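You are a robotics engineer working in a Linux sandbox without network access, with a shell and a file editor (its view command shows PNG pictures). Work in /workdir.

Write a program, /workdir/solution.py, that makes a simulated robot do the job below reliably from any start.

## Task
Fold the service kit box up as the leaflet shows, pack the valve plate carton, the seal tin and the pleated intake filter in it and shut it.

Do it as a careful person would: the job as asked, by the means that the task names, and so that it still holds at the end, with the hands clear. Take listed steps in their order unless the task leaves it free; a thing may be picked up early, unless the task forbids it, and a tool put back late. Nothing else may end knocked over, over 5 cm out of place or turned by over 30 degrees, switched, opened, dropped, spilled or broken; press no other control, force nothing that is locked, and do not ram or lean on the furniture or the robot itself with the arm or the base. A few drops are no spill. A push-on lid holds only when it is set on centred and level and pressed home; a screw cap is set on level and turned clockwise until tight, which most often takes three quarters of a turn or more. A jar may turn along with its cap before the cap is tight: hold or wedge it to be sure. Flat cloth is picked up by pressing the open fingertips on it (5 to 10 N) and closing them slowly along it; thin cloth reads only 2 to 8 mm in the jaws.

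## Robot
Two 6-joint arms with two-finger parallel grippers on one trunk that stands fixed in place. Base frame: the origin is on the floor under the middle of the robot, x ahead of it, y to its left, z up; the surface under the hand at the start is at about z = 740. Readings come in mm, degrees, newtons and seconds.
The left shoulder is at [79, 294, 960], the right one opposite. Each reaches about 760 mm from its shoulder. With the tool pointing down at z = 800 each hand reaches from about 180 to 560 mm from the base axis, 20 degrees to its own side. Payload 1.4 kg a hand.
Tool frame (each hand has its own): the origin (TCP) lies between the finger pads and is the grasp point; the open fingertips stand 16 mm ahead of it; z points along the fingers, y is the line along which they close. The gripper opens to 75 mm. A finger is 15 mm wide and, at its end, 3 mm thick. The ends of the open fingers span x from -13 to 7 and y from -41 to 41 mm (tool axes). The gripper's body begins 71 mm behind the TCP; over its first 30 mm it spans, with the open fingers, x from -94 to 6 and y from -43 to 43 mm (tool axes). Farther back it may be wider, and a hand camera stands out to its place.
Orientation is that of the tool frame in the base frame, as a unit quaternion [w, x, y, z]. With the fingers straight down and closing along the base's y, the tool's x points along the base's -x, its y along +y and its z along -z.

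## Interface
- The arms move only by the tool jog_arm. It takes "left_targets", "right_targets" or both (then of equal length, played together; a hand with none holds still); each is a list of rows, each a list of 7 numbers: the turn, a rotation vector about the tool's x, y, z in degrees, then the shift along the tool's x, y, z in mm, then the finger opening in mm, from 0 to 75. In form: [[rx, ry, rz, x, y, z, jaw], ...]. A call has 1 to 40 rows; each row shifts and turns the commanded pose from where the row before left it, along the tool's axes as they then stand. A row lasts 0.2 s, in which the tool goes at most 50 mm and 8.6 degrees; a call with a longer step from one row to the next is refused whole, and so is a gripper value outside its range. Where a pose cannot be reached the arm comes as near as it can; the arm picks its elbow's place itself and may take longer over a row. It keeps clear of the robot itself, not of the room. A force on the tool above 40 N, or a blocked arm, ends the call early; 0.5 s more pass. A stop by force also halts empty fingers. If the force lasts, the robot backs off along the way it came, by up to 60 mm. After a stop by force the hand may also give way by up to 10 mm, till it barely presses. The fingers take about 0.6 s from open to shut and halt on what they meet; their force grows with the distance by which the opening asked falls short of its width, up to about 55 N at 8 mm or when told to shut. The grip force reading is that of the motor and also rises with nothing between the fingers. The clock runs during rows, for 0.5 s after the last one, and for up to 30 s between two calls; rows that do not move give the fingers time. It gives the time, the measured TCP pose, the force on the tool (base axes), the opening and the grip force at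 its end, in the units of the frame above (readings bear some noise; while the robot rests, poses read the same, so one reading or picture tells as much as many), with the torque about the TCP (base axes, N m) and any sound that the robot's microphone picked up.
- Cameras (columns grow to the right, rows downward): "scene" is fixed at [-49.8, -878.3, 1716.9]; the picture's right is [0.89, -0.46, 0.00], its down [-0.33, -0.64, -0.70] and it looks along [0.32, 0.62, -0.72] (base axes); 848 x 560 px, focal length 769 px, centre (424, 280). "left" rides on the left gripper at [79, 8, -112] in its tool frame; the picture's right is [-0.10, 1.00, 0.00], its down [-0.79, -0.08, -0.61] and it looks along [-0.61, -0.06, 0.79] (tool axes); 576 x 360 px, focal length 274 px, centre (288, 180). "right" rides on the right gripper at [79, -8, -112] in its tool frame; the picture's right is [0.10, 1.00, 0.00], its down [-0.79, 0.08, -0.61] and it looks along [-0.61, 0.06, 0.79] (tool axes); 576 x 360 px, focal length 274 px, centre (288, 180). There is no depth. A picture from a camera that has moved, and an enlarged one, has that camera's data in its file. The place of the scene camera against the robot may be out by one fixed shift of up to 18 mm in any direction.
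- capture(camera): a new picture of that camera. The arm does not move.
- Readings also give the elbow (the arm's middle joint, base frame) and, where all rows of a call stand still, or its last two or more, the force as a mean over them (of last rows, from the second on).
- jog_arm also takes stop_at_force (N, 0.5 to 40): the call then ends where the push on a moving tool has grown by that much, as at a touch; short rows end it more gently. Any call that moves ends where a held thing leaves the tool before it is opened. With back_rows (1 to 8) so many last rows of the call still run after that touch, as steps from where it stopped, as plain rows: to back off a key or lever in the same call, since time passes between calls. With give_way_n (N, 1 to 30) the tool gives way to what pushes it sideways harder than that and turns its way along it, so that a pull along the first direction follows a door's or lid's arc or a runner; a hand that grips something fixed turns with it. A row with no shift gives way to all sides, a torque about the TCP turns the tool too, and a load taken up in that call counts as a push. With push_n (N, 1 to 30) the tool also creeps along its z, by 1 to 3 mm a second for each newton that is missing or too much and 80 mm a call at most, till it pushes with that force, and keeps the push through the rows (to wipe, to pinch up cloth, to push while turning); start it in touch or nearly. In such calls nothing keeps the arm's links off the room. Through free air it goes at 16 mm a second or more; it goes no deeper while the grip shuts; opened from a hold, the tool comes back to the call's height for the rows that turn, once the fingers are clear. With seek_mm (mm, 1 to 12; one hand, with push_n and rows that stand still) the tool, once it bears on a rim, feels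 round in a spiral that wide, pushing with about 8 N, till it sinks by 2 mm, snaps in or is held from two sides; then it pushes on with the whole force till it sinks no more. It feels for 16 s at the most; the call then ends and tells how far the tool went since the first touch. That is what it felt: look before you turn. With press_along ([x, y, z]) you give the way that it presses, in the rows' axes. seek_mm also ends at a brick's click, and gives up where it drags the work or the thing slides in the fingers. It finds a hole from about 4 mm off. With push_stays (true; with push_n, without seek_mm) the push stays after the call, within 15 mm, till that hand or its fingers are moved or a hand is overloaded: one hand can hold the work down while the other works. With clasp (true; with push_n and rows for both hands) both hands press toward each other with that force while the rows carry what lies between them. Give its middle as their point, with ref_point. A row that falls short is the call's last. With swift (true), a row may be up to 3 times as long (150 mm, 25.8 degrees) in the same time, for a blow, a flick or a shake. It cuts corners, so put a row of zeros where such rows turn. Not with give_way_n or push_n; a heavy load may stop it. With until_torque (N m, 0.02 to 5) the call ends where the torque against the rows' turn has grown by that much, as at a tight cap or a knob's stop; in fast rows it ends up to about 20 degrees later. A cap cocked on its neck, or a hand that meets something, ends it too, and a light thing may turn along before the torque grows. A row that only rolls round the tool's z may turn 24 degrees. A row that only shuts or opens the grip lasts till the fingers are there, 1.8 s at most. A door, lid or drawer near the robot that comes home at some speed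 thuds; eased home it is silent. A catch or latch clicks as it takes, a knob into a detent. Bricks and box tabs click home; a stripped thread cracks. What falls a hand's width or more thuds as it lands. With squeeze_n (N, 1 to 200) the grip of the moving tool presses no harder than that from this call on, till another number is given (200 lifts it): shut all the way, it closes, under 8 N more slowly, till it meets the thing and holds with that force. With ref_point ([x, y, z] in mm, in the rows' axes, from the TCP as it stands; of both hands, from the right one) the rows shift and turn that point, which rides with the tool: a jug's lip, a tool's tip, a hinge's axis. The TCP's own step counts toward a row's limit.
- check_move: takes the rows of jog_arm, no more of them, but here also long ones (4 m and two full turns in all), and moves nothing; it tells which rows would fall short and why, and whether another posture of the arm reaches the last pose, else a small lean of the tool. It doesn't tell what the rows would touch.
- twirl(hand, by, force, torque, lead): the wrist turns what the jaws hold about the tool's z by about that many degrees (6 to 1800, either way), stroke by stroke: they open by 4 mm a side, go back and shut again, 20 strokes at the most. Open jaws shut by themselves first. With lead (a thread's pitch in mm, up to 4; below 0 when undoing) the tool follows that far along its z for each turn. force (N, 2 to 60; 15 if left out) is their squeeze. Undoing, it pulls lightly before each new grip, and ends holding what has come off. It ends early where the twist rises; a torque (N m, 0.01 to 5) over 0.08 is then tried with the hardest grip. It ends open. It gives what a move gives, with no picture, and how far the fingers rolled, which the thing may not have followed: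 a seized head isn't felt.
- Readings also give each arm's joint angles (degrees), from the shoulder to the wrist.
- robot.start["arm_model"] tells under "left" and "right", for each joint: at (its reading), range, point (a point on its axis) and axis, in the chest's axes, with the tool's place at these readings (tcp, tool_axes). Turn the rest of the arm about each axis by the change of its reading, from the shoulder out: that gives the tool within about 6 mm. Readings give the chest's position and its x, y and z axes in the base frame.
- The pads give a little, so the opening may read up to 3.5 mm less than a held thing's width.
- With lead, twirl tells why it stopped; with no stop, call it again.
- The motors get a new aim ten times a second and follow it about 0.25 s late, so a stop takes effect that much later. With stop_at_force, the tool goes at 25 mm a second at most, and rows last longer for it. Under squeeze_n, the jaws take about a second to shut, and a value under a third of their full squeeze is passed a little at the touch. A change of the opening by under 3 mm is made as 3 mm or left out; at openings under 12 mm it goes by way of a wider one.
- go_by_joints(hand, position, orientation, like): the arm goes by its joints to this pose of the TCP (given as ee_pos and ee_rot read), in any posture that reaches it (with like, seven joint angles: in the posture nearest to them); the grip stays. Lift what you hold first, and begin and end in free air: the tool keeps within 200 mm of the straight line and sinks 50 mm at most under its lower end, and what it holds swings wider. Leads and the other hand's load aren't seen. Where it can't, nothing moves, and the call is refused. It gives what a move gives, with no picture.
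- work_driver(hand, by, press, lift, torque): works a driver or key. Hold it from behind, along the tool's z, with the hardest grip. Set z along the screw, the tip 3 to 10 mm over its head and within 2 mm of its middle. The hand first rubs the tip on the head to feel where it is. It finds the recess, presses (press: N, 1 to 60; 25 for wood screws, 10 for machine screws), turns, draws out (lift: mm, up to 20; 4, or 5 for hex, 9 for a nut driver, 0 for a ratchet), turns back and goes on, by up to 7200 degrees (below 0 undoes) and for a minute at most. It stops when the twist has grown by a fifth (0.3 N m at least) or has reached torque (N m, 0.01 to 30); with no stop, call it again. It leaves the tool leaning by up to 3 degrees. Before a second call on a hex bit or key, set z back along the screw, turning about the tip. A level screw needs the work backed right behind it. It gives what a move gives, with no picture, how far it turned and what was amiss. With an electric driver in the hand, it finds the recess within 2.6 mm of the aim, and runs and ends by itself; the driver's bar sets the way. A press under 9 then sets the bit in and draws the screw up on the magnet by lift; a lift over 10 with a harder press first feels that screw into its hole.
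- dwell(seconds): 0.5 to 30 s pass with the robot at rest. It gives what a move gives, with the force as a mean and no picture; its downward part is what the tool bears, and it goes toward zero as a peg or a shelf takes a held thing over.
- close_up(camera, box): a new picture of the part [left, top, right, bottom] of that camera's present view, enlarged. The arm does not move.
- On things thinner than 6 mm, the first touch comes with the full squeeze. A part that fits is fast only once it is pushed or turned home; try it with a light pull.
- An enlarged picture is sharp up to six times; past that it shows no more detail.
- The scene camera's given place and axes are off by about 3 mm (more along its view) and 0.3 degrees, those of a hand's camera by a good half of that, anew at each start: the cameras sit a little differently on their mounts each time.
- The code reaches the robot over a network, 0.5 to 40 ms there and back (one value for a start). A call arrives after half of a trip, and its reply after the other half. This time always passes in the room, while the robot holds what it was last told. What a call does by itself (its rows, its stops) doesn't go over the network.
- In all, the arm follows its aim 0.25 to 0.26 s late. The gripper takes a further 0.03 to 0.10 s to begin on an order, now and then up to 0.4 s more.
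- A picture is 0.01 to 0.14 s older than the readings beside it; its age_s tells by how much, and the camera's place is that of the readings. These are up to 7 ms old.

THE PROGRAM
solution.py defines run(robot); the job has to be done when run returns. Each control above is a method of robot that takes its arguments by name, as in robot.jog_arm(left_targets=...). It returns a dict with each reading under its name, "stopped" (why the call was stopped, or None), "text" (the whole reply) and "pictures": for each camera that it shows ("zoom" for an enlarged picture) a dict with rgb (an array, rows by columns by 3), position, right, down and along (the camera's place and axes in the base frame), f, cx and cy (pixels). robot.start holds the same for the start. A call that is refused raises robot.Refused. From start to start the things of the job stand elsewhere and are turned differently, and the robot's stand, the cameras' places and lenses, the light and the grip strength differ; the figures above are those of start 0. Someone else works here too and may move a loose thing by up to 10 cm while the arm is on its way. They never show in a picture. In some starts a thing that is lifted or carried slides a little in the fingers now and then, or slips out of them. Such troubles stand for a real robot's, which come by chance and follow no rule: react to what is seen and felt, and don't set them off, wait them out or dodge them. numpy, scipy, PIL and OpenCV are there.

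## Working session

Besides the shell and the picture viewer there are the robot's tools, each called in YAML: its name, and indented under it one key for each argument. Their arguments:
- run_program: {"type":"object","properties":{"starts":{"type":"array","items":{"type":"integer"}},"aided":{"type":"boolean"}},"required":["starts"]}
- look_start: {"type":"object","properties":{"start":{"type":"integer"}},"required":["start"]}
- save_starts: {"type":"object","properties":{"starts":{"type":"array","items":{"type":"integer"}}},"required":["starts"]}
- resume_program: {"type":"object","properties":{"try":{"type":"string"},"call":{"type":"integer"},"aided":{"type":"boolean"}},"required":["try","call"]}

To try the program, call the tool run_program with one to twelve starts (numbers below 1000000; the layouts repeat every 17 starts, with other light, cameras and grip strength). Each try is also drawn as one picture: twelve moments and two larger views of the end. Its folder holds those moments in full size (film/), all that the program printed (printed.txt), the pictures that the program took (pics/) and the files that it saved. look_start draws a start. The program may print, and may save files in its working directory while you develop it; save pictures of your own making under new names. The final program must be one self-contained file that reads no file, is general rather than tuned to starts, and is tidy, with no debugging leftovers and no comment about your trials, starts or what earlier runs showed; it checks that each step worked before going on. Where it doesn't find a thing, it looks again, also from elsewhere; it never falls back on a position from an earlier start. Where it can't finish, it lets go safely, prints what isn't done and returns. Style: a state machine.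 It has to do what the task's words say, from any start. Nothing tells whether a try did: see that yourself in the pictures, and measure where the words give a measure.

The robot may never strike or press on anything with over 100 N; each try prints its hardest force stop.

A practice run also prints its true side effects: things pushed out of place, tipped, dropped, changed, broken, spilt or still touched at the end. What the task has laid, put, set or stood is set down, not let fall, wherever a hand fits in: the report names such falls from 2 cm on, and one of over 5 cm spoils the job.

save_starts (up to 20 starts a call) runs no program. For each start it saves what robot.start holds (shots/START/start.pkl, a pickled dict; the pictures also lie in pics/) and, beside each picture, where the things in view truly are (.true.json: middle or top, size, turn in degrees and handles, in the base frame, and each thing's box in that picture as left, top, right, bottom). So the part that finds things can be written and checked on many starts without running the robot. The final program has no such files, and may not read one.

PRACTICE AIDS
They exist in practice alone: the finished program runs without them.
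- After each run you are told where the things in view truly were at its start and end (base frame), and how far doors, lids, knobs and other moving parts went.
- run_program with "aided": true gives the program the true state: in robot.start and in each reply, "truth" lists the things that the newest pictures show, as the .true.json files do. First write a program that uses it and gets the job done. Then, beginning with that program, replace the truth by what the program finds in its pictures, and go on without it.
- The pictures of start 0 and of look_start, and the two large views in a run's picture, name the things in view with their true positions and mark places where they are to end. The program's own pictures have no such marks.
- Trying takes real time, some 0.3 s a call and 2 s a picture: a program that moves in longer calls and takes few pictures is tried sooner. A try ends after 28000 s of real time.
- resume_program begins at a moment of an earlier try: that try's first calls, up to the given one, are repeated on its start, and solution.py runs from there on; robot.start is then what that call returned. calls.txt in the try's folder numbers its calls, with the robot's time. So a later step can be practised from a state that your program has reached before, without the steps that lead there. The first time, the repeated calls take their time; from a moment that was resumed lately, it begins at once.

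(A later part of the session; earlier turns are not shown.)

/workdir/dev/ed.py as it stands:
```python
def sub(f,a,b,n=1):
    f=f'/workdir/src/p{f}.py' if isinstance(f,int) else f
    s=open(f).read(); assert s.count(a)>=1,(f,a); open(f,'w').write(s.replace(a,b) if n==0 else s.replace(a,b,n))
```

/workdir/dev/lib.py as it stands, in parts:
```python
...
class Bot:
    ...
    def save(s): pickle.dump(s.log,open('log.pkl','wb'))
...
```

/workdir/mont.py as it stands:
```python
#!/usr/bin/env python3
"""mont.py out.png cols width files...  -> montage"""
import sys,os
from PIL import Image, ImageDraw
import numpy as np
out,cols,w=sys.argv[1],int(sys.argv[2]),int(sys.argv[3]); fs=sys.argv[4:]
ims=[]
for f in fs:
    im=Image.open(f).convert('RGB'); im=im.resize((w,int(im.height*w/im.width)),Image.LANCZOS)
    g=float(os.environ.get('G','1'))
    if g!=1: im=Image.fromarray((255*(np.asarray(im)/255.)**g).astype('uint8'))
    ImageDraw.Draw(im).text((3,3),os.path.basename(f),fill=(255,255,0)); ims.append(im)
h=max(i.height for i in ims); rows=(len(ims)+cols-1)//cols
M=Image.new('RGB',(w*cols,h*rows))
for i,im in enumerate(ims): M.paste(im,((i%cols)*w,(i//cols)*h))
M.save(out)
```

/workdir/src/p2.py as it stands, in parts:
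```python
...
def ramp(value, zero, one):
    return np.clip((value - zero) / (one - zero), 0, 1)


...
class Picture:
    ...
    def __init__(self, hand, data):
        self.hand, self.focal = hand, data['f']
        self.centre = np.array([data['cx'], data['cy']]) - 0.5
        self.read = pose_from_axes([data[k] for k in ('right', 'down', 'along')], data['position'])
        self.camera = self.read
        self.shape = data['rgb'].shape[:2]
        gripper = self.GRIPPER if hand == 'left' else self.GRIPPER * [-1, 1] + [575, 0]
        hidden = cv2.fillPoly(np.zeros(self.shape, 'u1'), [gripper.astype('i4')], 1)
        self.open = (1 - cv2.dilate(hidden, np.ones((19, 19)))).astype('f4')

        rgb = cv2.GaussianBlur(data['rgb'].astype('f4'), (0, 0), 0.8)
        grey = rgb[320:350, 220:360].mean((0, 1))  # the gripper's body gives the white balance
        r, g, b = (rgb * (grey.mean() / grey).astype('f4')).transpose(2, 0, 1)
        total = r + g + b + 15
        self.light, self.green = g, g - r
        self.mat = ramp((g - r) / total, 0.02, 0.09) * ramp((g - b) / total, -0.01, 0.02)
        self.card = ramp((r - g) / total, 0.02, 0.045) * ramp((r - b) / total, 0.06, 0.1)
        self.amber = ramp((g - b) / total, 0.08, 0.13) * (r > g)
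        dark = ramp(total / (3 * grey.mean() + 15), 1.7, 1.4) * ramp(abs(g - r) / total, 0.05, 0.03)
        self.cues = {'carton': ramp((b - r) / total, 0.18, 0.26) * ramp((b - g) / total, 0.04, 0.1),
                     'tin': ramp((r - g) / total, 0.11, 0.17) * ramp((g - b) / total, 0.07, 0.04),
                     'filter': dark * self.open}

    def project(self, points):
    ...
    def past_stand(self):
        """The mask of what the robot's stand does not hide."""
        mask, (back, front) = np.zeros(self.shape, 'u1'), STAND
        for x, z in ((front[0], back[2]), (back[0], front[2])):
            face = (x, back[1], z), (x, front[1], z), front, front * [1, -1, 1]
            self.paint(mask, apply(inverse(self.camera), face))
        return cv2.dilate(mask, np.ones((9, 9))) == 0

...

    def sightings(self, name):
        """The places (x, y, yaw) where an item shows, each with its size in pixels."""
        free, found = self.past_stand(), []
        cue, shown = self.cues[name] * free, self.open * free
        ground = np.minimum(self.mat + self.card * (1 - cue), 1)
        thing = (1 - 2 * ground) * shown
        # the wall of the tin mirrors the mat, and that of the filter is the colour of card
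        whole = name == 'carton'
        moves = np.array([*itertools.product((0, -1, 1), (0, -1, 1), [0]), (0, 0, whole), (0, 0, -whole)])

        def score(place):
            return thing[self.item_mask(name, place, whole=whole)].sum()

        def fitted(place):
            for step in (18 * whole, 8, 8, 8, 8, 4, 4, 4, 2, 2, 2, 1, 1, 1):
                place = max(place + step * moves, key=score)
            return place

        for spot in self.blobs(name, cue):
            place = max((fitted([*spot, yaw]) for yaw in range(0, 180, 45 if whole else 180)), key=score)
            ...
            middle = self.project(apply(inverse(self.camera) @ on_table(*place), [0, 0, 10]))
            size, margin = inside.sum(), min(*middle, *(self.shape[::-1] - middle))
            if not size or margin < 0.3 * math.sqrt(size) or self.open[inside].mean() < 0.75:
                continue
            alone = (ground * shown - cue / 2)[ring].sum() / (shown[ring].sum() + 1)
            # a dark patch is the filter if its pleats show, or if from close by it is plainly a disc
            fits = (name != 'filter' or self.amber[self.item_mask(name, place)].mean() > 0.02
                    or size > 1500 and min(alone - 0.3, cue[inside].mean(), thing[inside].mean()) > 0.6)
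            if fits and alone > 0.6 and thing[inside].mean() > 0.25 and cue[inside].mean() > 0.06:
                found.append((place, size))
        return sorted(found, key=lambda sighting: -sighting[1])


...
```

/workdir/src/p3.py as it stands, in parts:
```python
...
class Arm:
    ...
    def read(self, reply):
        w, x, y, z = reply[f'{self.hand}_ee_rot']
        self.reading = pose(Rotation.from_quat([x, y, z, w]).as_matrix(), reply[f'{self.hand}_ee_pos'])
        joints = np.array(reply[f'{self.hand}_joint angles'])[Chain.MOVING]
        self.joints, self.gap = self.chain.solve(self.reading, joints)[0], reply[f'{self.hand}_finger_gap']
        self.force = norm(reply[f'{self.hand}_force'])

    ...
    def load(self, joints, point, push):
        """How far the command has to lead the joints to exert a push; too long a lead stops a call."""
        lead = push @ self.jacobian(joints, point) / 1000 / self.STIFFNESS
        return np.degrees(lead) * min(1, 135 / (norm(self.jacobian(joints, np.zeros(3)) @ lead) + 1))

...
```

```bash
cd /workdir && cat src/p4.py; sed -n 1,110p src/p1.py
```

```text
# ---------------------------------------------------------------- basic moves at the bench

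# Where shut fingers hold the card down. The hand leans to its own side and tilts toward the robot,
# and its camera rolls from the robot's side toward its own.
Hold = collections.namedtuple('Hold', 'x y lean tilt roll', defaults=(0, 0))


class Bench:
    """What is known of the things on the table, and the basic moves among them."""

    # where a hand surveys from: x, y to its own side, lean, how far it looks to its own side
    OUTLOOKS = [(255, 230, 4, 0), (360, 230, 12, 0), (300, 160, 6, 50), (330, 330, 14, 0),
                (400, 410, 12, 50), (400, 410, 12, -70)]
    GRID = np.dstack([*np.meshgrid(np.arange(150, 700, 10), np.arange(-700, 701, 10)),
                      np.full((141, 55), TABLE)])

    def __init__(self, robot):
        self.rig = Rig(robot)
        self.arms = self.rig.arms
        self.belief = Belief(self.arms)
        self.items, self.packed, self.surveyed = {}, {}, False  # packed ones in the box's frame
        self.put_back = None  # sets down what a hand has lifted
        self.bare = np.zeros(self.GRID.shape[:2], bool)  # where the mat has been seen
        self.doing = dict.fromkeys(HANDS)  # 'parked', or how that hand holds the card down
        self.near = 1  # the sign of the box's x that faces the robot
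        self.front, self.rear = HANDS  # the hands on the side of the front wall and of the lid

    def own_side(self, hand):
        return 1 if hand == self.rear else -1

    def way(self, spot, lean=(0, 0), camera=None, push=(0, 0, 0), jaw=None, finger=None, gap=None,
            frame=None):
        """A way point in the box's frame, or in another.

        The hand's top leans toward +x and +y by lean, and its camera stands toward camera, else
        toward the robot. At spot is the fingertip on the side of finger, else the middle of both.
        """
        frame = self.belief.box if frame is None else frame
        z = -unit([*np.tan(np.radians(lean)), 1])
        y = unit(np.cross(z, [*((self.near, 0) if camera is None else camera), 0]))
        axes, point = np.column_stack([np.cross(y, z), y, z]), TIP
        if finger is not None:
            point = TIP + [0, np.sign(y[:2] @ finger) * (jaw if gap is None else gap) / 2, 0]
        return Way(frame @ pose(axes, spot - axes @ point), point, frame[:3, :3] @ push, jaw)

    def upright(self, x, y, z, lean=0, yaw=0):
        return self.way([x, y, z], (-lean, 0), (-cos(yaw), -sin(yaw)), jaw=75, frame=on_table(0, 0, 0))

    def go(self, hand, *ways, **options):
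        self.doing[hand] = None
        self.rig.move({hand: ways}, **options)

    def card_points(self):
        frames = panel_frames(self.belief.angles)
        return np.vstack([apply(self.belief.box @ frames[name], EDGES[name][0]) for name in PANELS])

    def cleared(self, arm, joints, card, jaw=None):
        """The way point at these joints, raised clear of the box, the items and the stand."""
        tool = arm.tool(joints)
        tips = apply(tool, [TIP + [0, 37, 0], TIP - [0, 37, 0]])
        away = np.linalg.norm(card[:, :2] - tips.mean(0)[:2], axis=1)
        height = max(TABLE + np.interp(tool[0, 3], [260, 300], [75, 45]),
                     (card[:, 2] + 22 - np.maximum(away - 80, 0)).max()) + 28 * bool(self.put_back)
        outward, _, upward = np.maximum([190, 0, height] - tips.min(0), 0)
        return arm.nearest(Way(translation(outward, 0, upward) @ tool, jaw=jaw), joints)

    def fly(self, hand, way, rest=2, speed=40):
        """Up, across by the joints and down to a way point."""
        arm, card = self.arms[hand], self.card_points()
        first, last = arm.wanted, arm.reach(way.tool)
        between = np.linspace(first, last, 2 + int(abs(last - first).max() / 9))[1:]
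        path = [self.cleared(arm, joints, card, way.jaw) for joints in between]
        unload = [arm.way()] if arm.push.any() else []
        self.go(hand, *unload, self.cleared(arm, first, card), *path, way, speed=speed, swing=8.4,
                rest=rest)
        self.rig.anchor(hand)

    def park(self, hand):
        if self.doing[hand] != 'parked':
            self.fly(hand, self.upright(290, 380 if hand == 'left' else -380, 170), rest=0)
            self.doing[hand] = 'parked'

    def look(self, hand):
        """Bring the belief up to date; if the box is not recognised, look from higher up."""
        if not self.belief.update(self.rig.picture(hand)):
            arm, way = self.arms[hand], self.arms[hand].way()
            self.go(hand, arm.nearest(way.raised(90), arm.wanted), rest=2)
            require(self.belief.update(self.rig.picture(hand)), 'the box is not to be seen')
            self.go(hand, way, rest=2)

    def hover(self, hand, way):
        """Fly to a way point by the box and look, till the hand is there by what it sees."""
        for _ in range(3):
            box = self.belief.box
            self.fly(hand, way)
            self.look(hand)
            way = way.moved(self.belief.box @ inverse(box))
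            require(norm((self.belief.box - box)[:3, 3]) < 35, 'the box has moved')
            if norm(way.spot - self.arms[hand].spot) < 12:
                return
        raise Trouble(f'the {hand} hand does not get to the box')

    def holding_way(self, hand, hold, z, force=0):
        side = self.own_side(hand)
        lean = np.array([self.near * hold.tilt, side * hold.lean])
        return self.way([hold.x, hold.y, z], lean, (self.near * cos(hold.roll), side * sin(hold.roll)),
                        -force * np.r_[lean / 140, 1], 0)

    def hold(self, hand, hold, force=20):
        """Hold the card down with shut fingers."""
        if self.doing[hand] != hold:
            self.hover(hand, self.holding_way(hand, hold, 75))
            self.go(hand, self.holding_way(hand, hold, 24), speed=20, rest=2)
            self.rig.settle(hand)
            self.go(hand, *[self.holding_way(hand, hold, 3, f) for f in (0, 6)], speed=4, rest=1)
            self.go(hand, self.holding_way(hand, hold, 3, force))
            self.doing[hand] = hold

    def approach(self, hand, way, hold=None):
        """Bring a hand to a way point, with the other holding the card down, or else parked."""
        other = opposite(hand)
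        if hold is None or self.doing[other] != hold:
            self.park(other)
            if hold:
                self.fly(hand, way, rest=0)
                self.hold(other, hold)
        self.hover(hand, way)

    def survey(self):
        """Look over the table with both hands till the box and all loose items are found."""
        first = not self.belief.found
        pictures = [Picture(hand, self.rig.robot.start['pictures'][hand]) for hand in HANDS * first]
        for hand in HANDS * (not first):
            self.park(hand)
        self.items, seen, looked = {}, set(), []
        for i, (x, y, lean, yaw) in enumerate(self.OUTLOOKS):
            self.doing = dict.fromkeys(HANDS)
            with contextlib.suppress(Trouble):
                self.rig.move({'left': [self.upright(x, y, 250, lean, yaw)],
                               'right': [self.upright(x, -y, 250, lean, -yaw)]}, 45, 8, rest=2)
            pictures += [self.rig.picture(hand) for hand in HANDS]
            if i == 0:
                continue
            for arm in self.arms.values() if first and i == 1 else ():
                arm.lens = true_mount(arm.mount, [p for p in pictures if p.hand == arm.hand])
            seen |= {picture.hand for picture in pictures if self.belief.update(picture, not first)}
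            looked, pictures = looked + pictures, []
            if len(seen) == 2 and self.find_items(looked):
                break
        require(len(seen) == 2, 'the box is not to be seen')
        if not self.surveyed and cos(self.belief.place[2]) > 0:
            self.near, self.front, self.rear = -1, 'right', 'left'
        self.surveyed = True
        if len(self.items) + len(self.packed) < len(ITEMS):
            self.approach(self.rear, self.way([20 * self.near, 20, 150], jaw=75))
            looked.append(self.rig.picture(self.rear))
            self.belief.update(looked[-1])
            self.find_items(looked)

    def in_box(self, place):
        x, y, _ = apply(inverse(self.belief.box), [*place[:2], TABLE])
        return abs(x) < 85 and abs(y) < 70

    def on_lid(self, place):
        """Whether a place is on the lid or back wall; such places are given as if those lay flat."""
        x, y, _ = apply(inverse(self.belief.box), [*place[:2], TABLE])
        return abs(x) < 85 and 70 <= y < 252

    @property
    def lid_motion(self):
        box = self.belief.box
        return box @ panel_frames(self.belief.angles)['back'] @ translation(0, 0, CARD) @ inverse(box)

    def sightings(self, picture, name):
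        camera, picture.camera = picture.camera, inverse(self.lid_motion) @ picture.camera
        raised = [seen for seen in picture.sightings(name) if self.on_lid(seen[0])]
        picture.camera = camera
        taken = [apply(self.belief.box, spot)[:2] for spot in self.packed.values()]
        return raised or [(place, size) for place, size in picture.sightings(name) if not self.on_lid(place)
                          and all(norm(place[:2] - spot) > 40 for spot in taken)]

    def find_items(self, pictures):
        """Note where the mat is bare and where the loose items lie. Returns whether all were seen."""
        sightings = {name: [] for name in ITEMS if name not in self.packed}
        for picture in pictures:
            picture.camera = self.belief.camera(picture, self.belief.state)
            self.bare |= picture.from_above(picture.mat, self.GRID) > 0.5
            for name, seen in sightings.items():
                seen += self.sightings(picture, name)
        self.items = {name: max(seen, key=lambda sighting: sighting[1])[0]
                      for name, seen in sightings.items() if seen}
        return len(self.items) == len(sightings)


class Station:
    """Way points across the crease of a side, a wing or the flap: r outward from it, z upward."""

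    def __init__(self, bench, hand, name, along, lean=0):
        _, point, axis, outline = PANELS[name]
        self.bench, self.out = bench, np.array([-axis[1], axis[0]])
        self.origin = point * abs(self.out) + along * np.abs(axis)
        self.width = ((outline - self.origin) @ self.out).max()
        self.camera = np.array([bench.near, 0] if name == 'flap' else [0, bench.own_side(hand)])
        self.lean = lean * self.camera

    def way(self, r, z, tilt, finger, jaw, push=(0, 0), gap=None):
        """The hand's top tilts outward; finger is 1 for the outer tip, -1 the inner, 0 between."""
        return self.bench.way([*(self.origin + r * self.out), z], self.lean + tilt * self.out,
                              self.camera, [*(push[0] * self.out), push[1]], jaw, finger * self.out, gap)
"""Fold the service kit box, pack the carton, the tin and the filter in it and shut it.

Lengths are in mm, angles in degrees and forces in N. The box's frame lies on the table under the
middle of its bottom, with +y toward the lid and -y toward the front wall.
"""
import collections
import contextlib
import copy
import itertools
import math
import re

import cv2
import numpy as np
from scipy.spatial.distance import cdist
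from scipy.spatial.transform import Rotation

HANDS = ('left', 'right')
TABLE = 740.0
TIP = np.array([0, 0, 16.0])  # the fingertips' middle in the tool frame
STAND = np.array([(0, -436, 801), (158, 436, 871)])  # two corners of the robot's stand, over the table


class Trouble(Exception):
    """A step did not go as planned."""


def require(ok, why):
    if not ok:
        raise Trouble(why)


# ---------------------------------------------------------------- geometry

def sin(angle):
    return math.sin(math.radians(angle))


def cos(angle):
    return math.cos(math.radians(angle))


def slope(rise, run):
    return math.degrees(math.atan2(rise, run))


def wrap(angle):
    return (angle + 180) % 360 - 180


def norm(v):
    return float(np.linalg.norm(v))


def unit(v):
    return np.asarray(v, float) / norm(v)


def turn(rotvec):
    return Rotation.from_rotvec(np.radians(rotvec)).as_matrix()


def turn_between(a, b):
    """The rotation vector from pose a to pose b, in a's axes."""
    return np.degrees(Rotation.from_matrix(a[:3, :3].T @ b[:3, :3]).as_rotvec())


def pose(rotation, position):
    result = np.eye(4)
    result[:3, :3], result[:3, 3] = rotation, position
    return result


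def pose_from_axes(axes, position):
    return pose(Rotation.from_matrix(np.column_stack(axes)).as_matrix(), position)


def translation(*step):
    return pose(np.eye(3), step)


def on_table(x, y, yaw):
    return pose(turn([0, 0, yaw]), [x, y, TABLE])


def place_of(frame):
    return np.array([*frame[:2, 3], slope(frame[1, 0], frame[0, 0])])


def about(point, rotvec):
    rotation = turn(rotvec)
    return pose(rotation, point - rotation @ np.asarray(point, float))


def inverse(frame):
    return pose(frame[:3, :3].T, -frame[:3, :3].T @ frame[:3, 3])


def apply(frame, points):
    return np.asarray(points, float) @ frame[:3, :3].T + frame[:3, 3]


def blend(a, b, t):
    return pose(a[:3, :3] @ turn(t * turn_between(a, b)), a[:3, 3] + t * (b[:3, 3] - a[:3, 3]))


def at_height(outline, z):
    return np.c_[outline, np.full(len(outline), z)]
```

```bash
cd /workdir && cat dev/it.py dev/drop.py; ls runs/120_start135/pics | tail -60 | grep png | tr '\n' ' '; python mont.py /tmp/m.png 3 576 runs/120_start135/pics/836_left.png runs/120_start135/pics/839_left.png runs/120_start135/pics/842_left.png runs/120_start135/pics/837_right.png runs/120_start135/pics/840_right.png runs/120_start135/pics/843_right.png
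```

```text
import json,numpy as np,sys,cv2
from PIL import Image
src=open('/workdir/src/p1.py').read()+open('/workdir/src/p2.py').read()
src=src.replace("            if fits and alone","            print(name,place.round(),size,'alone',round(alone,2),fits,'thing',thing[inside].mean().round(2),'cue',cue[inside].mean().round(2),'amber',self.amber[self.item_mask(name, place)].mean().round(3)); M.append(inside)\n            if fits and alone")
src=src.replace("                continue\n            alone","                print('  skip',place.round(),size,margin.round(),self.open[inside].mean().round(2)); M.append(inside); continue\n            alone")
g={'M':[]};exec(src,g); out=[]
for a in sys.argv[1:]:
    r,n,name=a.split(':'); f=f'/workdir/runs/{r}/pics/{n}.json'
    h=f.split('_')[-1][:-5]; j=json.load(open(f)); j['rgb']=np.array(Image.open(f[:-4]+'png').convert('RGB'))
    g['M'].clear(); p=g['Picture'](h,j); print(f); s=p.sightings(name); im=j['rgb'].copy()
    for m in g['M']: cv2.drawContours(im,cv2.findContours(m.astype('u1'),0,1)[0],-1,(255,255,0),1)
    cv2.drawContours(im,cv2.findContours((~p.past_stand()).astype('u1'),0,1)[0],-1,(255,0,0),1); out.append(im)
if len(out)%2: out.append(0*im)
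Image.fromarray(np.vstack([np.hstack(out[i:i+2]) for i in range(0,len(out),2)])).save('/tmp/c.png')
def EXTRA(job):
    real=Bench.hover; todo=dict(DROPS)
    def hover(s,hand,way):
        f=sys._getframe(1)
        if f.f_code.co_name=='pack' and f.f_locals['name'] in todo:
            x,y,z,yaw=todo.pop(f.f_locals['name'])
            slot=pose(turn([0,0,90*s.own_side(hand)+yaw]),[x,y,0]); fr=s.belief.box@slot
            s.fly(hand,s.way([0,0,z],(15,0),(1,0),jaw=0,frame=fr)); s.rig.grip(hand,75); s.rig.wait(1)
            raise Trouble('test drop')
        real(s,hand,way)
    Job.hover=hover
    job.run()
809_right.png 810_right.png 813_left.png 814_right.png 816_left.png 817_right.png 819_left.png 820_right.png 822_left.png 823_right.png 825_left.png 826_right.png 828_left.png 829_right.png 832_right.png 833_right.png 836_left.png 837_right.png 839_left.png 840_right.png 842_left.png 843_right.png 845_left.png 846_right.png 848_left.png 849_right.png 852_left.png 853_right.png 856_right.png 857_right.png 
```

View /tmp/m.png

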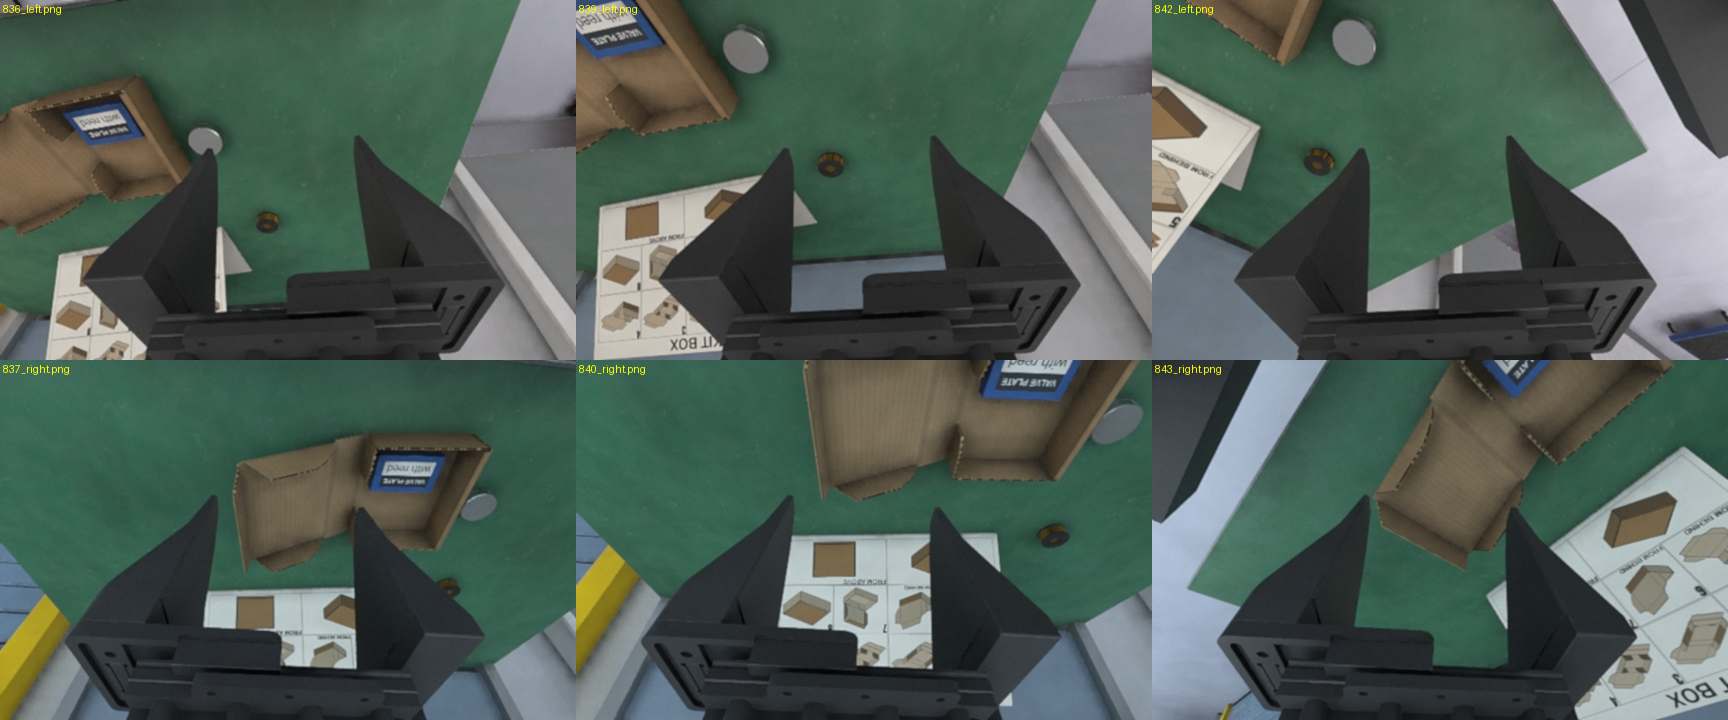

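```bash
cd /workdir && cat dev/ed.py && python - <<'E'
exec(open('dev/ed.py').read())
sub(2,"""        dark = ramp(total / (3 * grey.mean() + 15), 1.7, 1.4) * ramp(abs(g - r) / total, 0.05, 0.03)
        self.cues = {'carton': ramp((b - r) / total, 0.18, 0.26) * ramp((b - g) / total, 0.04, 0.1),
                     'tin': ramp((r - g) / total, 0.11, 0.17) * ramp((g - b) / total, 0.07, 0.04),
                     'filter': dark * self.open}
""","""        neutral = ramp(abs(g - r) / total, 0.05, 0.03) * self.open
        dark = ramp(total / (3 * grey.mean() + 15), 1.7, 1.4)
        self.metal = neutral * (1 - dark) * ramp(abs(b - r) / total, 0.07, 0.05)
        self.cues = {'carton': ramp((b - r) / total, 0.18, 0.26) * ramp((b - g) / total, 0.04, 0.1),
                     'tin': ramp((r - g) / total, 0.11, 0.17) * ramp((g - b) / total, 0.07, 0.04),
                     'filter': neutral * dark}
""")
sub(2,"""    def sightings(self, name):
        \"\"\"The places (x, y, yaw) where an item shows, each with its size in pixels.\"\"\"
        free, found = self.past_stand(), []
        cue, shown = self.cues[name] * free, self.open * free
""","""    def sightings(self, name):
        \"\"\"The places (x, y, yaw) where an item shows, each with its size in pixels.\"\"\"
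        found = self.matches(name, self.cues[name], 0.06)
        if name == 'tin' and not found:  # it may lie on its label
            found = self.matches(name, self.metal, 0.75)
        return sorted(found, key=lambda sighting: -sighting[1])

    def matches(self, name, cue, share):
        \"\"\"Where an item's shape stands out from the ground, with at least that share of its cue.\"\"\"
        free, found = self.past_stand(), []
        cue, shown = cue * free, self.open * free
""")
sub(2,"""thing[inside].mean() > 0.25 and cue[inside].mean() > 0.06:
                found.append((place, size))
        return sorted(found, key=lambda sighting: -sighting[1])
""","""thing[inside].mean() > 0.25 and cue[inside].mean() > share:
                found.append((place, size))
        return found
""")
E
cat > dev/metal.py <<'E'
import json,numpy as np,sys,cv2,glob,time
from PIL import Image
from multiprocessing import Pool
src=open('/workdir/src/p1.py').read()+open('/workdir/src/p2.py').read()
g={};exec(src,g)
cv2.setNumThreads(1)
def one(f):
    h=f.split('_')[-1][:-5]; j=json.load(open(f)); j['rgb']=np.array(Image.open(f[:-4]+'png').convert('RGB'))
    if j['rgb'].shape[:2]!=(360,576): return None
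    p=g['Picture'](h,j); t=time.time()
    red=p.matches('tin',p.cues['tin'],0.06)
    t=time.time(); m=p.matches('tin',p.metal,0.75); t=time.time()-t
    return f,[(a.round().tolist(),int(b)) for a,b in red],[(a.round().tolist(),int(b)) for a,b in m],t
if __name__=='__main__':
    fs=[f for a in sys.argv[1:] for f in sorted(glob.glob(f'/workdir/runs/{a}/pics/*t.json')) if 'true' not in f]
    with Pool(6) as P: R=[r for r in P.map(one,fs,8) if r]
    print(len(R),'pictures; metal time mean/max',np.mean([r[3] for r in R]).round(3),np.max([r[3] for r in R]).round(2))
    for f,red,m,t in R:
        if m: print(f[14:],'red',red,'metal',m)
E
nproc; time python dev/metal.py 120_start135 | tail -40
```

```text
def sub(f,a,b,n=1):
    f=f'/workdir/src/p{f}.py' if isinstance(f,int) else f
    s=open(f).read(); assert s.count(a)>=1,(f,a); open(f,'w').write(s.replace(a,b) if n==0 else s.replace(a,b,n))
2
120_start135/pics/724_left.json red [] metal [([385.0, 82.0, 0.0], 1647)]
120_start135/pics/727_left.json red [] metal [([382.0, 84.0, 0.0], 1297)]
120_start135/pics/738_right.json red [] metal [([390.0, 78.0, 0.0], 1971)]
120_start135/pics/739_right.json red [] metal [([390.0, 78.0, 0.0], 1964)]
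120_start135/pics/743_right.json red [] metal [([384.0, 71.0, 0.0], 817)]
120_start135/pics/745_left.json red [] metal [([384.0, 88.0, 0.0], 1621)]
120_start135/pics/746_right.json red [] metal [([389.0, 72.0, 0.0], 1526)]
120_start135/pics/748_left.json red [] metal [([385.0, 82.0, 0.0], 1647)]
120_start135/pics/751_left.json red [] metal [([383.0, 84.0, 0.0], 1284)]
120_start135/pics/761_right.json red [] metal [([391.0, 78.0, 0.0], 1931)]
120_start135/pics/762_right.json red [] metal [([391.0, 78.0, 0.0], 1933)]
120_start135/pics/766_right.json red [] metal [([383.0, 71.0, 0.0], 810)]
120_start135/pics/768_left.json red [] metal [([384.0, 88.0, 0.0], 1636)]
120_start135/pics/769_right.json red [] metal [([388.0, 72.0, 0.0], 1504)]
120_start135/pics/771_left.json red [] metal [([385.0, 82.0, 0.0], 1650)]
120_start135/pics/775_left.json red [] metal [([382.0, 84.0, 0.0], 1288)]
120_start135/pics/785_right.json red [] metal [([392.0, 80.0, 0.0], 1952)]
120_start135/pics/786_right.json red [] metal [([390.0, 78.0, 0.0], 1969)]
120_start135/pics/790_right.json red [] metal [([384.0, 71.0, 0.0], 812)]
120_start135/pics/792_left.json red [] metal [([384.0, 88.0, 0.0], 1660)]
120_start135/pics/793_right.json red [] metal [([389.0, 72.0, 0.0], 1520)]
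120_start135/pics/795_left.json red [] metal [([385.0, 82.0, 0.0], 1677)]
120_start135/pics/798_left.json red [] metal [([383.0, 84.0, 0.0], 1300)]
120_start135/pics/809_right.json red [] metal [([391.0, 78.0, 0.0], 1931)]
120_start135/pics/810_right.json red [] metal [([390.0, 79.0, 0.0], 1952)]
120_start135/pics/814_right.json red [] metal [([384.0, 71.0, 0.0], 808)]
120_start135/pics/816_left.json red [] metal [([384.0, 88.0, 0.0], 1606)]
120_start135/pics/817_right.json red [] metal [([388.0, 72.0, 0.0], 1540)]
120_start135/pics/819_left.json red [] metal [([384.0, 82.0, 0.0], 1652)]
120_start135/pics/822_left.json red [] metal [([382.0, 83.0, 0.0], 1288)]
120_start135/pics/832_right.json red [] metal [([390.0, 79.0, 0.0], 1950)]
120_start135/pics/833_right.json red [] metal [([391.0, 78.0, 0.0], 1956)]
120_start135/pics/836_left.json red [] metal [([728.0, 52.0, 0.0], 247)]
120_start135/pics/837_right.json red [] metal [([384.0, 71.0, 0.0], 825)]
120_start135/pics/839_left.json red [] metal [([384.0, 88.0, 0.0], 1622)]
120_start135/pics/840_right.json red [] metal [([388.0, 72.0, 0.0], 1544)]
120_start135/pics/842_left.json red [] metal [([383.0, 82.0, 0.0], 1671)]
120_start135/pics/845_left.json red [] metal [([382.0, 83.0, 0.0], 1275)]
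120_start135/pics/856_right.json red [] metal [([391.0, 78.0, 0.0], 1934)]
120_start135/pics/857_right.json red [] metal [([390.0, 77.0, 0.0], 1960)]
real	0m8.866s
user	0m14.199s
sys	0m1.295s
```

```bash
cd /workdir && time python dev/metal.py '119_*' '118_*' | tail -60
```

```text
119_start2050/pics/327_right.json red [] metal [([526.0, -29.0, 0.0], 887), ([516.0, 199.0, 0.0], 43)]
119_start2050/pics/384_left.json red [] metal [([536.0, -34.0, 0.0], 2867)]
119_start2050/pics/452_right.json red [] metal [([574.0, -248.0, 0.0], 826)]
119_start2050/pics/462_right.json red [] metal [([572.0, -242.0, 0.0], 848)]
119_start2050/pics/472_right.json red [] metal [([572.0, -239.0, 0.0], 848)]
119_start2050/pics/537_left.json red [] metal [([589.0, 144.0, 0.0], 656)]
119_start2050/pics/558_right.json red [] metal [([480.0, 116.0, 0.0], 467)]
118_start130/pics/132_left.json red [] metal [([547.0, -192.0, 0.0], 710)]
118_start130/pics/154_right.json red [([487.0, 331.0, 0.0], 509)] metal [([621.0, -177.0, 0.0], 818)]
118_start130/pics/192_left.json red [] metal [([601.0, -106.0, 0.0], 865)]
118_start130/pics/203_left.json red [] metal [([681.0, 50.0, 0.0], 2341)]
118_start130/pics/212_left.json red [] metal [([137.0, 141.0, 0.0], 4880)]
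118_start130/pics/312_right.json red [] metal [([600.0, -256.0, 0.0], 1230)]
118_start130/pics/339_left.json red [] metal [([569.0, -56.0, 0.0], 429)]
118_start131/pics/101_right.json red [] metal [([600.0, 185.0, 0.0], 640)]
118_start131/pics/134_left.json red [] metal [([607.0, 229.0, 0.0], 967)]
118_start131/pics/239_left.json red [] metal [([686.0, 268.0, 0.0], 618)]
118_start131/pics/245_right.json red [] metal [([521.0, -110.0, 0.0], 1542)]
118_start131/pics/400_right.json red [] metal [([532.0, -146.0, 0.0], 1027)]
118_start131/pics/552_left.json red [] metal [([645.0, 254.0, 0.0], 539)]
118_start132/pics/130_right.json red [] metal [([603.0, 50.0, 0.0], 473)]
118_start132/pics/144_left.json red [] metal [([677.0, -323.0, 0.0], 223)]
118_start132/pics/164_right.json red [] metal [([622.0, -169.0, 0.0], 842)]
118_start132/pics/269_right.json red [] metal [([524.0, 393.0, 0.0], 156)]
118_start132/pics/583_left.json red [] metal [([195.0, 410.0, 0.0], 5139)]
118_start133/pics/194_left.json red [([349.0, 235.0, 0.0], 911)] metal [([576.0, 68.0, 0.0], 888)]
118_start133/pics/204_left.json red [([355.0, 244.0, 0.0], 2803)] metal [([713.0, 418.0, 0.0], 332), ([675.0, -247.0, 0.0], 440)]
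118_start133/pics/217_left.json red [([356.0, 245.0, 0.0], 2997)] metal [([672.0, -218.0, 0.0], 170)]
118_start133/pics/503_right.json red [] metal [([653.0, 119.0, 0.0], 857)]
118_start133/pics/506_left.json red [([353.0, 248.0, 0.0], 3457)] metal [([705.0, 130.0, 0.0], 275)]
118_start134/pics/074_left.json red [] metal [([600.0, -95.0, 0.0], 827)]
118_start134/pics/213_left.json red [] metal [([663.0, -179.0, 0.0], 552)]
118_start134/pics/333_right.json red [] metal [([631.0, -187.0, 0.0], 5519)]
118_start134/pics/450_right.json red [] metal [([672.0, -190.0, 0.0], 506)]
118_start134/pics/458_right.json red [] metal [([658.0, -185.0, 0.0], 552)]
118_start134/pics/505_left.json red [([295.0, 339.0, 0.0], 4230)] metal [([139.0, 347.0, 0.0], 4629)]
118_start135/pics/057_right.json red [] metal [([616.0, -0.0, 0.0], 1096)]
118_start135/pics/077_right.json red [] metal [([621.0, 4.0, 0.0], 1708)]
118_start135/pics/154_right.json red [] metal [([628.0, 4.0, 0.0], 2131)]
118_start135/pics/229_left.json red [] metal [([644.0, -311.0, 0.0], 497)]
118_start135/pics/575_right.json red [] metal [([366.0, -2.0, 0.0], 567)]
118_start136/pics/002_left.json red [([263.0, 311.0, 0.0], 1859)] metal [([653.0, 88.0, 0.0], 304)]
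118_start136/pics/042_right.json red [] metal [([559.0, -77.0, 0.0], 8727)]
118_start136/pics/253_left.json red [] metal [([583.0, -290.0, 0.0], 846), ([650.0, -201.0, 0.0], 651)]
118_start136/pics/259_right.json red [] metal [([547.0, -97.0, 0.0], 2152)]
118_start137/pics/265_left.json red [([347.0, 273.0, 0.0], 2582)] metal [([348.0, 273.0, 0.0], 2597)]
118_start137/pics/288_right.json red [([328.0, 290.0, 0.0], 1701)] metal [([561.0, -75.0, 0.0], 2109)]
118_start137/pics/375_right.json red [] metal [([582.0, 70.0, 0.0], 579)]
118_start137/pics/435_left.json red [] metal [([568.0, -19.0, 0.0], 1772)]
118_start137/pics/442_right.json red [] metal [([591.0, -12.0, 0.0], 551)]
118_start137/pics/457_right.json red [] metal [([592.0, -14.0, 0.0], 588)]
118_start137/pics/475_right.json red [] metal [([322.0, 351.0, 0.0], 98)]
118_start137/pics/556_right.json red [] metal [([570.0, -344.0, 0.0], 5235)]
118_start137/pics/564_right.json red [] metal [([577.0, 63.0, 0.0], 1683), ([310.0, 315.0, 0.0], 296)]
118_start137/pics/574_right.json red [] metal [([315.0, 313.0, 0.0], 326)]
118_start138/pics/066_right.json red [] metal [([523.0, -172.0, 0.0], 1726)]
118_start138/pics/228_left.json red [] metal [([632.0, 112.0, 0.0], 6722)]
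118_start138/pics/303_right.json red [] metal [([547.0, -212.0, 0.0], 2058)]
118_start139/pics/135_left.json red [] metal [([656.0, 225.0, 0.0], 753)]
118_start139/pics/349_right.json red [] metal [([652.0, -122.0, 0.0], 3131)]
real	1m9.405s
user	1m57.449s
sys	0m9.769s
```

```bash
cd /workdir && cat > dev/metal2.py <<'E'
import json,numpy as np,sys,cv2,glob,time,pickle
from PIL import Image
from multiprocessing import Pool
src=open('/workdir/src/p1.py').read()+open('/workdir/src/p2.py').read()
src=src.replace("                found.append((place, size))","                found.append((place, size, alone, thing[inside].mean(), cue[inside].mean(), self.mat[ring].sum()/(shown[ring].sum()+1), cue[ring].sum()/(shown[ring].sum()+1), shown[ring].mean(), middle))")
g={};exec(src,g)
cv2.setNumThreads(1)
def one(f):
    h=f.split('_')[-1][:-5]; j=json.load(open(f)); j['rgb']=np.array(Image.open(f[:-4]+'png').convert('RGB'))
    if j['rgb'].shape[:2]!=(360,576): return []
    p=g['Picture'](h,j); out=[]
    for m in p.matches('tin',p.metal,0.6):
        x,y=m[-1].astype(int); r=int(max(25,1.2*m[1]**.5)); im=np.pad(j['rgb'],((200,200),(200,200),(0,0)))[y+200-r:y+200+r,x+200-r:x+200+r]
        out.append((f[14:],m[0],*m[1:-1],cv2.resize(im,(96,96)) if im.size else np.zeros((96,96,3),'u1')))
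    return out
if __name__=='__main__':
    fs=[f for a in sys.argv[1:] for f in sorted(glob.glob(f'/workdir/runs/{a}/pics/*t.json')) if 'true' not in f]
    with Pool(2) as P: R=sum(P.map(one,fs,8),[])
    pickle.dump(R,open('/tmp/metal.pkl','wb')); print(len(fs),len(R))
E
python dev/metal2.py '120_*' '119_*' '118_*' && python - <<'E'
import pickle,numpy as np,cv2
from PIL import Image
R=pickle.load(open('/tmp/metal.pkl','rb'))
T=[r for r in R if r[0].startswith('120') and abs(r[1][0]-387)<15 and abs(r[1][1]-80)<20]; F=[r for r in R if not any(r is t for t in T)]
np.set_printoptions(suppress=True,precision=2,linewidth=150)
print('size alone thing cue matring cuering shownring')
for S in (T,F): print(len(S)); print(np.percentile(np.array([r[2:-1] for r in S],float),[0,10,50,90,100],axis=0))
F.sort(key=lambda r:-r[3]); F=F[:60]
for r in F[:30]: print(r[0],r[1].round(),np.array(r[2:-1],float))
ims=[r[-1] for r in F]+[r[-1] for r in T[:15]]
ims+=[0*ims[0]]*(-len(ims)%15)
Image.fromarray(np.vstack([np.hstack(ims[i:i+15]) for i in range(0,len(ims),15)])).save('/tmp/c.png')
E
```

```text
1547 422
size alone thing cue matring cuering shownring
56
[[ 796.      0.96    0.78    0.84    0.58    0.      1.  ]
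 [ 814.5     0.96    0.79    0.85    0.61    0.      1.  ]
 [1623.5     0.98    0.9     0.9     0.8     0.      1.  ]
 [1952.      1.      0.93    0.92    1.      0.      1.  ]
 [1971.      1.      0.94    0.93    1.      0.      1.  ]]
366
[[  43.      0.6     0.29    0.6     0.      0.      0.45]
 [ 348.5     0.67    0.38    0.62    0.      0.      0.64]
 [1297.5     0.92    0.51    0.69    0.89    0.      1.  ]
 [4148.      1.      0.96    0.94    1.01    0.19    1.  ]
 [8727.      1.      1.      1.      1.82    0.25    1.  ]]
118_start130/pics/543_left.json [498. 344.   0.] [4537.      1.      0.4     0.64    1.      0.      1.  ]
119_start2049/pics/552_left.json [272. 246.   0.] [4459.      1.      0.46    0.67    1.02    0.      0.98]
118_start130/pics/013_left.json [482. 254.   0.] [4481.      1.      0.39    0.66    1.01    0.      0.99]
118_start138/pics/560_left.json [273. 255.   0.] [4281.      1.      0.46    0.68    1.      0.      1.  ]
118_start135/pics/527_left.json [521. 220.   0.] [4304.      1.      0.46    0.67    1.      0.      1.  ]
119_start2049/pics/534_left.json [278. 223.   0.] [5521.      1.      0.55    0.72    1.      0.      1.  ]
119_start2041/pics/560_left.json [308. 253.   0.] [4179.      1.      0.41    0.61    1.01    0.      0.99]
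119_start2045/pics/514_left.json [378. 296.   0.] [4450.      1.      0.31    0.62    1.02    0.      0.98]
119_start2042/pics/640_left.json [275. 257.   0.] [4257.      1.      0.44    0.68    1.      0.      1.  ]
120_start135/pics/650_left.json [521. 220.   0.] [4236.      1.      0.48    0.68    1.      0.      1.  ]
119_start2050/pics/516_left.json [343. 245.   0.] [4212.      1.      0.39    0.66    1.02    0.      0.98]
118_start133/pics/508_left.json [354. 250.   0.] [4181.      1.      0.45    0.68    1.01    0.      0.99]
119_start2047/pics/555_left.json [266. 254.   0.] [4057.      1.      0.44    0.67    1.      0.      1.  ]
119_start2043/pics/531_left.json [483. 266.   0.] [4035.      1.      0.43    0.69    1.      0.      1.  ]
119_start2048/pics/561_left.json [360. 323.   0.] [3952.      1.      0.48    0.7     1.01    0.      0.99]
118_start136/pics/516_left.json [263. 311.   0.] [4150.      1.      0.46    0.65    1.03    0.      0.97]
118_start131/pics/013_left.json [346. 320.   0.] [3892.      1.      0.46    0.7     1.      0.      1.  ]
118_start139/pics/530_left.json [486. 264.   0.] [3883.      1.      0.44    0.68    1.      0.      1.  ]
119_start2044/pics/509_left.json [460. 317.   0.] [3986.      1.      0.49    0.7     1.03    0.      0.96]
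118_start132/pics/013_left.json [543. 182.   0.] [3800.      1.      0.52    0.73    1.      0.      1.  ]
118_start134/pics/505_left.json [295. 339.   0.] [4255.      1.      0.37    0.63    1.08    0.      0.91]
118_start131/pics/528_left.json [329. 358.   0.] [3903.      1.      0.41    0.66    1.      0.      1.  ]
118_start132/pics/562_left.json [533. 337.   0.] [3678.      1.      0.53    0.73    1.      0.      1.  ]
119_start2046/pics/510_left.json [338. 271.   0.] [3969.      1.      0.51    0.72    1.03    0.      0.97]
119_start2045/pics/512_left.json [375. 298.   0.] [3760.      1.      0.33    0.63    1.      0.      1.  ]
118_start130/pics/010_left.json [480. 254.   0.] [3620.      1.      0.41    0.66    1.      0.      1.  ]
119_start2049/pics/550_left.json [273. 237.   0.] [3665.      1.      0.4     0.64    1.      0.      1.  ]
119_start2042/pics/638_left.json [275. 259.   0.] [3910.      1.      0.38    0.61    1.      0.      1.  ]
119_start2050/pics/514_left.json [342. 245.   0.] [3554.      1.      0.33    0.62    1.      0.      1.  ]
119_start2044/pics/507_left.json [462. 314.   0.] [3475.      1.      0.5     0.71    1.      0.      1.  ]
```

View /tmp/c.png

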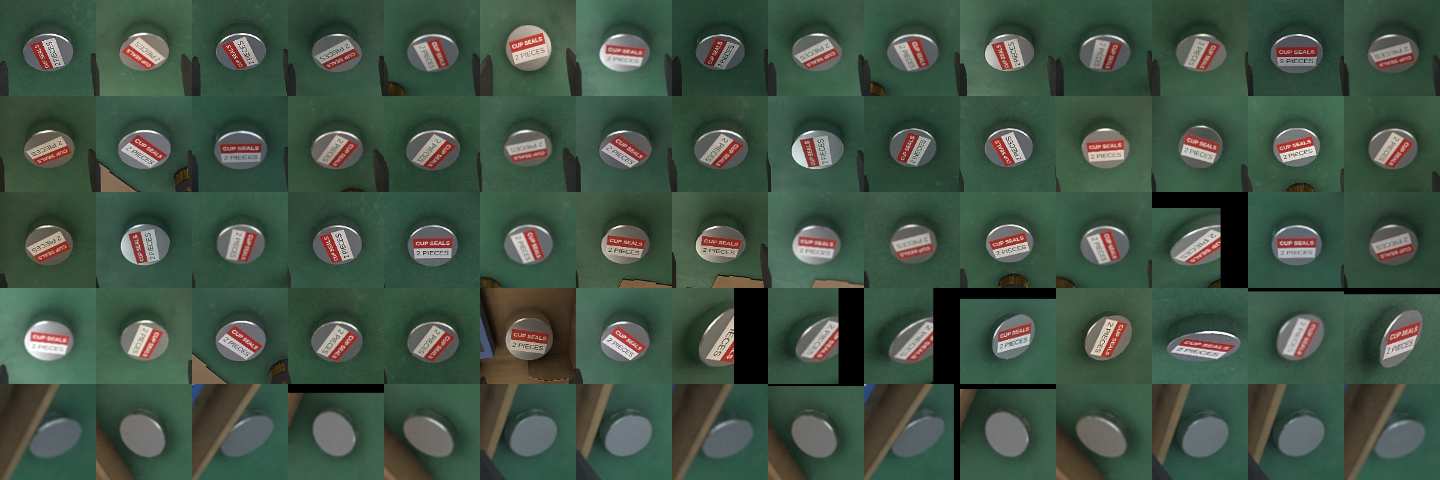

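```bash
cd /workdir && python - <<'E'
import pickle,numpy as np,cv2
from PIL import Image
R=pickle.load(open('/tmp/metal.pkl','rb'))
T=[r for r in R if r[0].startswith('120') and abs(r[1][0]-387)<15 and abs(r[1][1]-80)<20]; F=[r for r in R if not any(r is t for t in T)]
np.set_printoptions(suppress=True,precision=2,linewidth=150)
F=[r for r in F if r[5]>0.75]
F.sort(key=lambda r:-r[3]); F=F[:30]
for r in F: print(r[0],r[1].round(),np.array(r[2:-1],float))
ims=[r[-1] for r in F]
ims+=[0*ims[0]]*(-len(ims)%15)
Image.fromarray(np.vstack([np.hstack(ims[i:i+15]) for i in range(0,len(ims),15)])).save('/tmp/c.png')
E
```

```text
118_start137/pics/265_left.json [348. 273.   0.] [2597.      1.      0.74    0.84    1.      0.      1.  ]
118_start132/pics/164_right.json [ 622. -169.    0.] [842.     1.     0.77   0.78   1.62   0.     0.47]
118_start137/pics/288_right.json [561. -75.   0.] [2109.      0.99    0.91    0.94    0.06    0.      0.55]
118_start133/pics/204_left.json [713. 418.   0.] [332.     0.99   0.9    0.93   0.99   0.     1.  ]
119_start2044/pics/305_right.json [592.  58.   0.] [341.     0.99   0.94   0.86   0.99   0.     1.  ]
119_start2049/pics/319_right.json [602.  96.   0.] [298.     0.98   0.92   0.95   0.99   0.01   1.  ]
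118_start137/pics/435_left.json [568. -19.   0.] [1772.      0.98    0.82    0.76    0.42    0.      0.5 ]
119_start2041/pics/288_right.json [562. -78.   0.] [1645.      0.97    0.88    0.91    0.01    0.01    0.54]
119_start2041/pics/290_right.json [560. -70.   0.] [2293.      0.96    0.77    0.83    0.05    0.02    0.53]
118_start131/pics/245_right.json [ 521. -110.    0.] [1542.      0.94    0.76    0.76    1.      0.      0.48]
118_start130/pics/339_left.json [569. -56.   0.] [429.     0.94   0.93   0.88   0.95   0.02   1.  ]
118_start130/pics/154_right.json [ 621. -177.    0.] [818.     0.94   0.79   0.86   1.44   0.03   0.54]
119_start2045/pics/235_right.json [557. -70.   0.] [959.     0.92   0.77   0.77   0.85   0.     0.56]
118_start130/pics/312_right.json [ 600. -256.    0.] [1230.      0.92    0.85    0.85    1.08    0.05    0.52]
119_start2050/pics/183_right.json [577.  29.   0.] [1393.      0.89    0.96    0.97    0.      0.06    1.  ]
118_start133/pics/506_left.json [705. 130.   0.] [275.     0.89   0.8    0.82   0.93   0.06   0.59]
118_start133/pics/217_left.json [ 672. -218.    0.] [170.     0.89   0.72   0.77   1.69   0.06   0.45]
118_start132/pics/144_left.json [ 677. -323.    0.] [223.     0.89   0.95   0.93   0.93   0.07   1.  ]
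118_start132/pics/269_right.json [524. 393.   0.] [156.     0.88   0.86   0.77   0.85   0.04   1.  ]
119_start2049/pics/009_left.json [207. 225.   0.] [2053.      0.87    0.57    0.76    0.87    0.      1.  ]
119_start2041/pics/164_right.json [297. 348.   0.] [229.     0.86   0.83   0.84   0.84   0.04   0.91]
119_start2050/pics/298_right.json [ 620. -225.    0.] [1251.      0.85    0.91    0.94    0.81    0.09    0.78]
119_start2041/pics/330_right.json [299. 300.   0.] [1077.      0.85    0.66    0.75    0.62    0.09    1.  ]
120_start135/pics/836_left.json [728.  52.   0.] [247.     0.82   0.76   0.78   0.87   0.1    0.63]
119_start2046/pics/495_right.json [702. 238.   0.] [427.     0.82   0.95   0.97   0.88   0.12   1.  ]
118_start135/pics/057_right.json [616.  -0.   0.] [1096.      0.81    0.95    0.94    0.52    0.1     1.  ]
119_start2041/pics/175_right.json [299. 344.   0.] [236.     0.81   0.83   0.86   0.72   0.05   1.  ]
119_start2047/pics/014_right.json [ 496. -271.    0.] [1514.      0.8     0.9     0.94    0.87    0.13    1.  ]
120_start135/pics/547_left.json [726.  52.   0.] [244.     0.8    0.75   0.76   0.85   0.1    0.59]
119_start2050/pics/132_right.json [563. 239.   0.] [519.     0.8    0.92   0.94   0.44   0.12   1.  ]
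```

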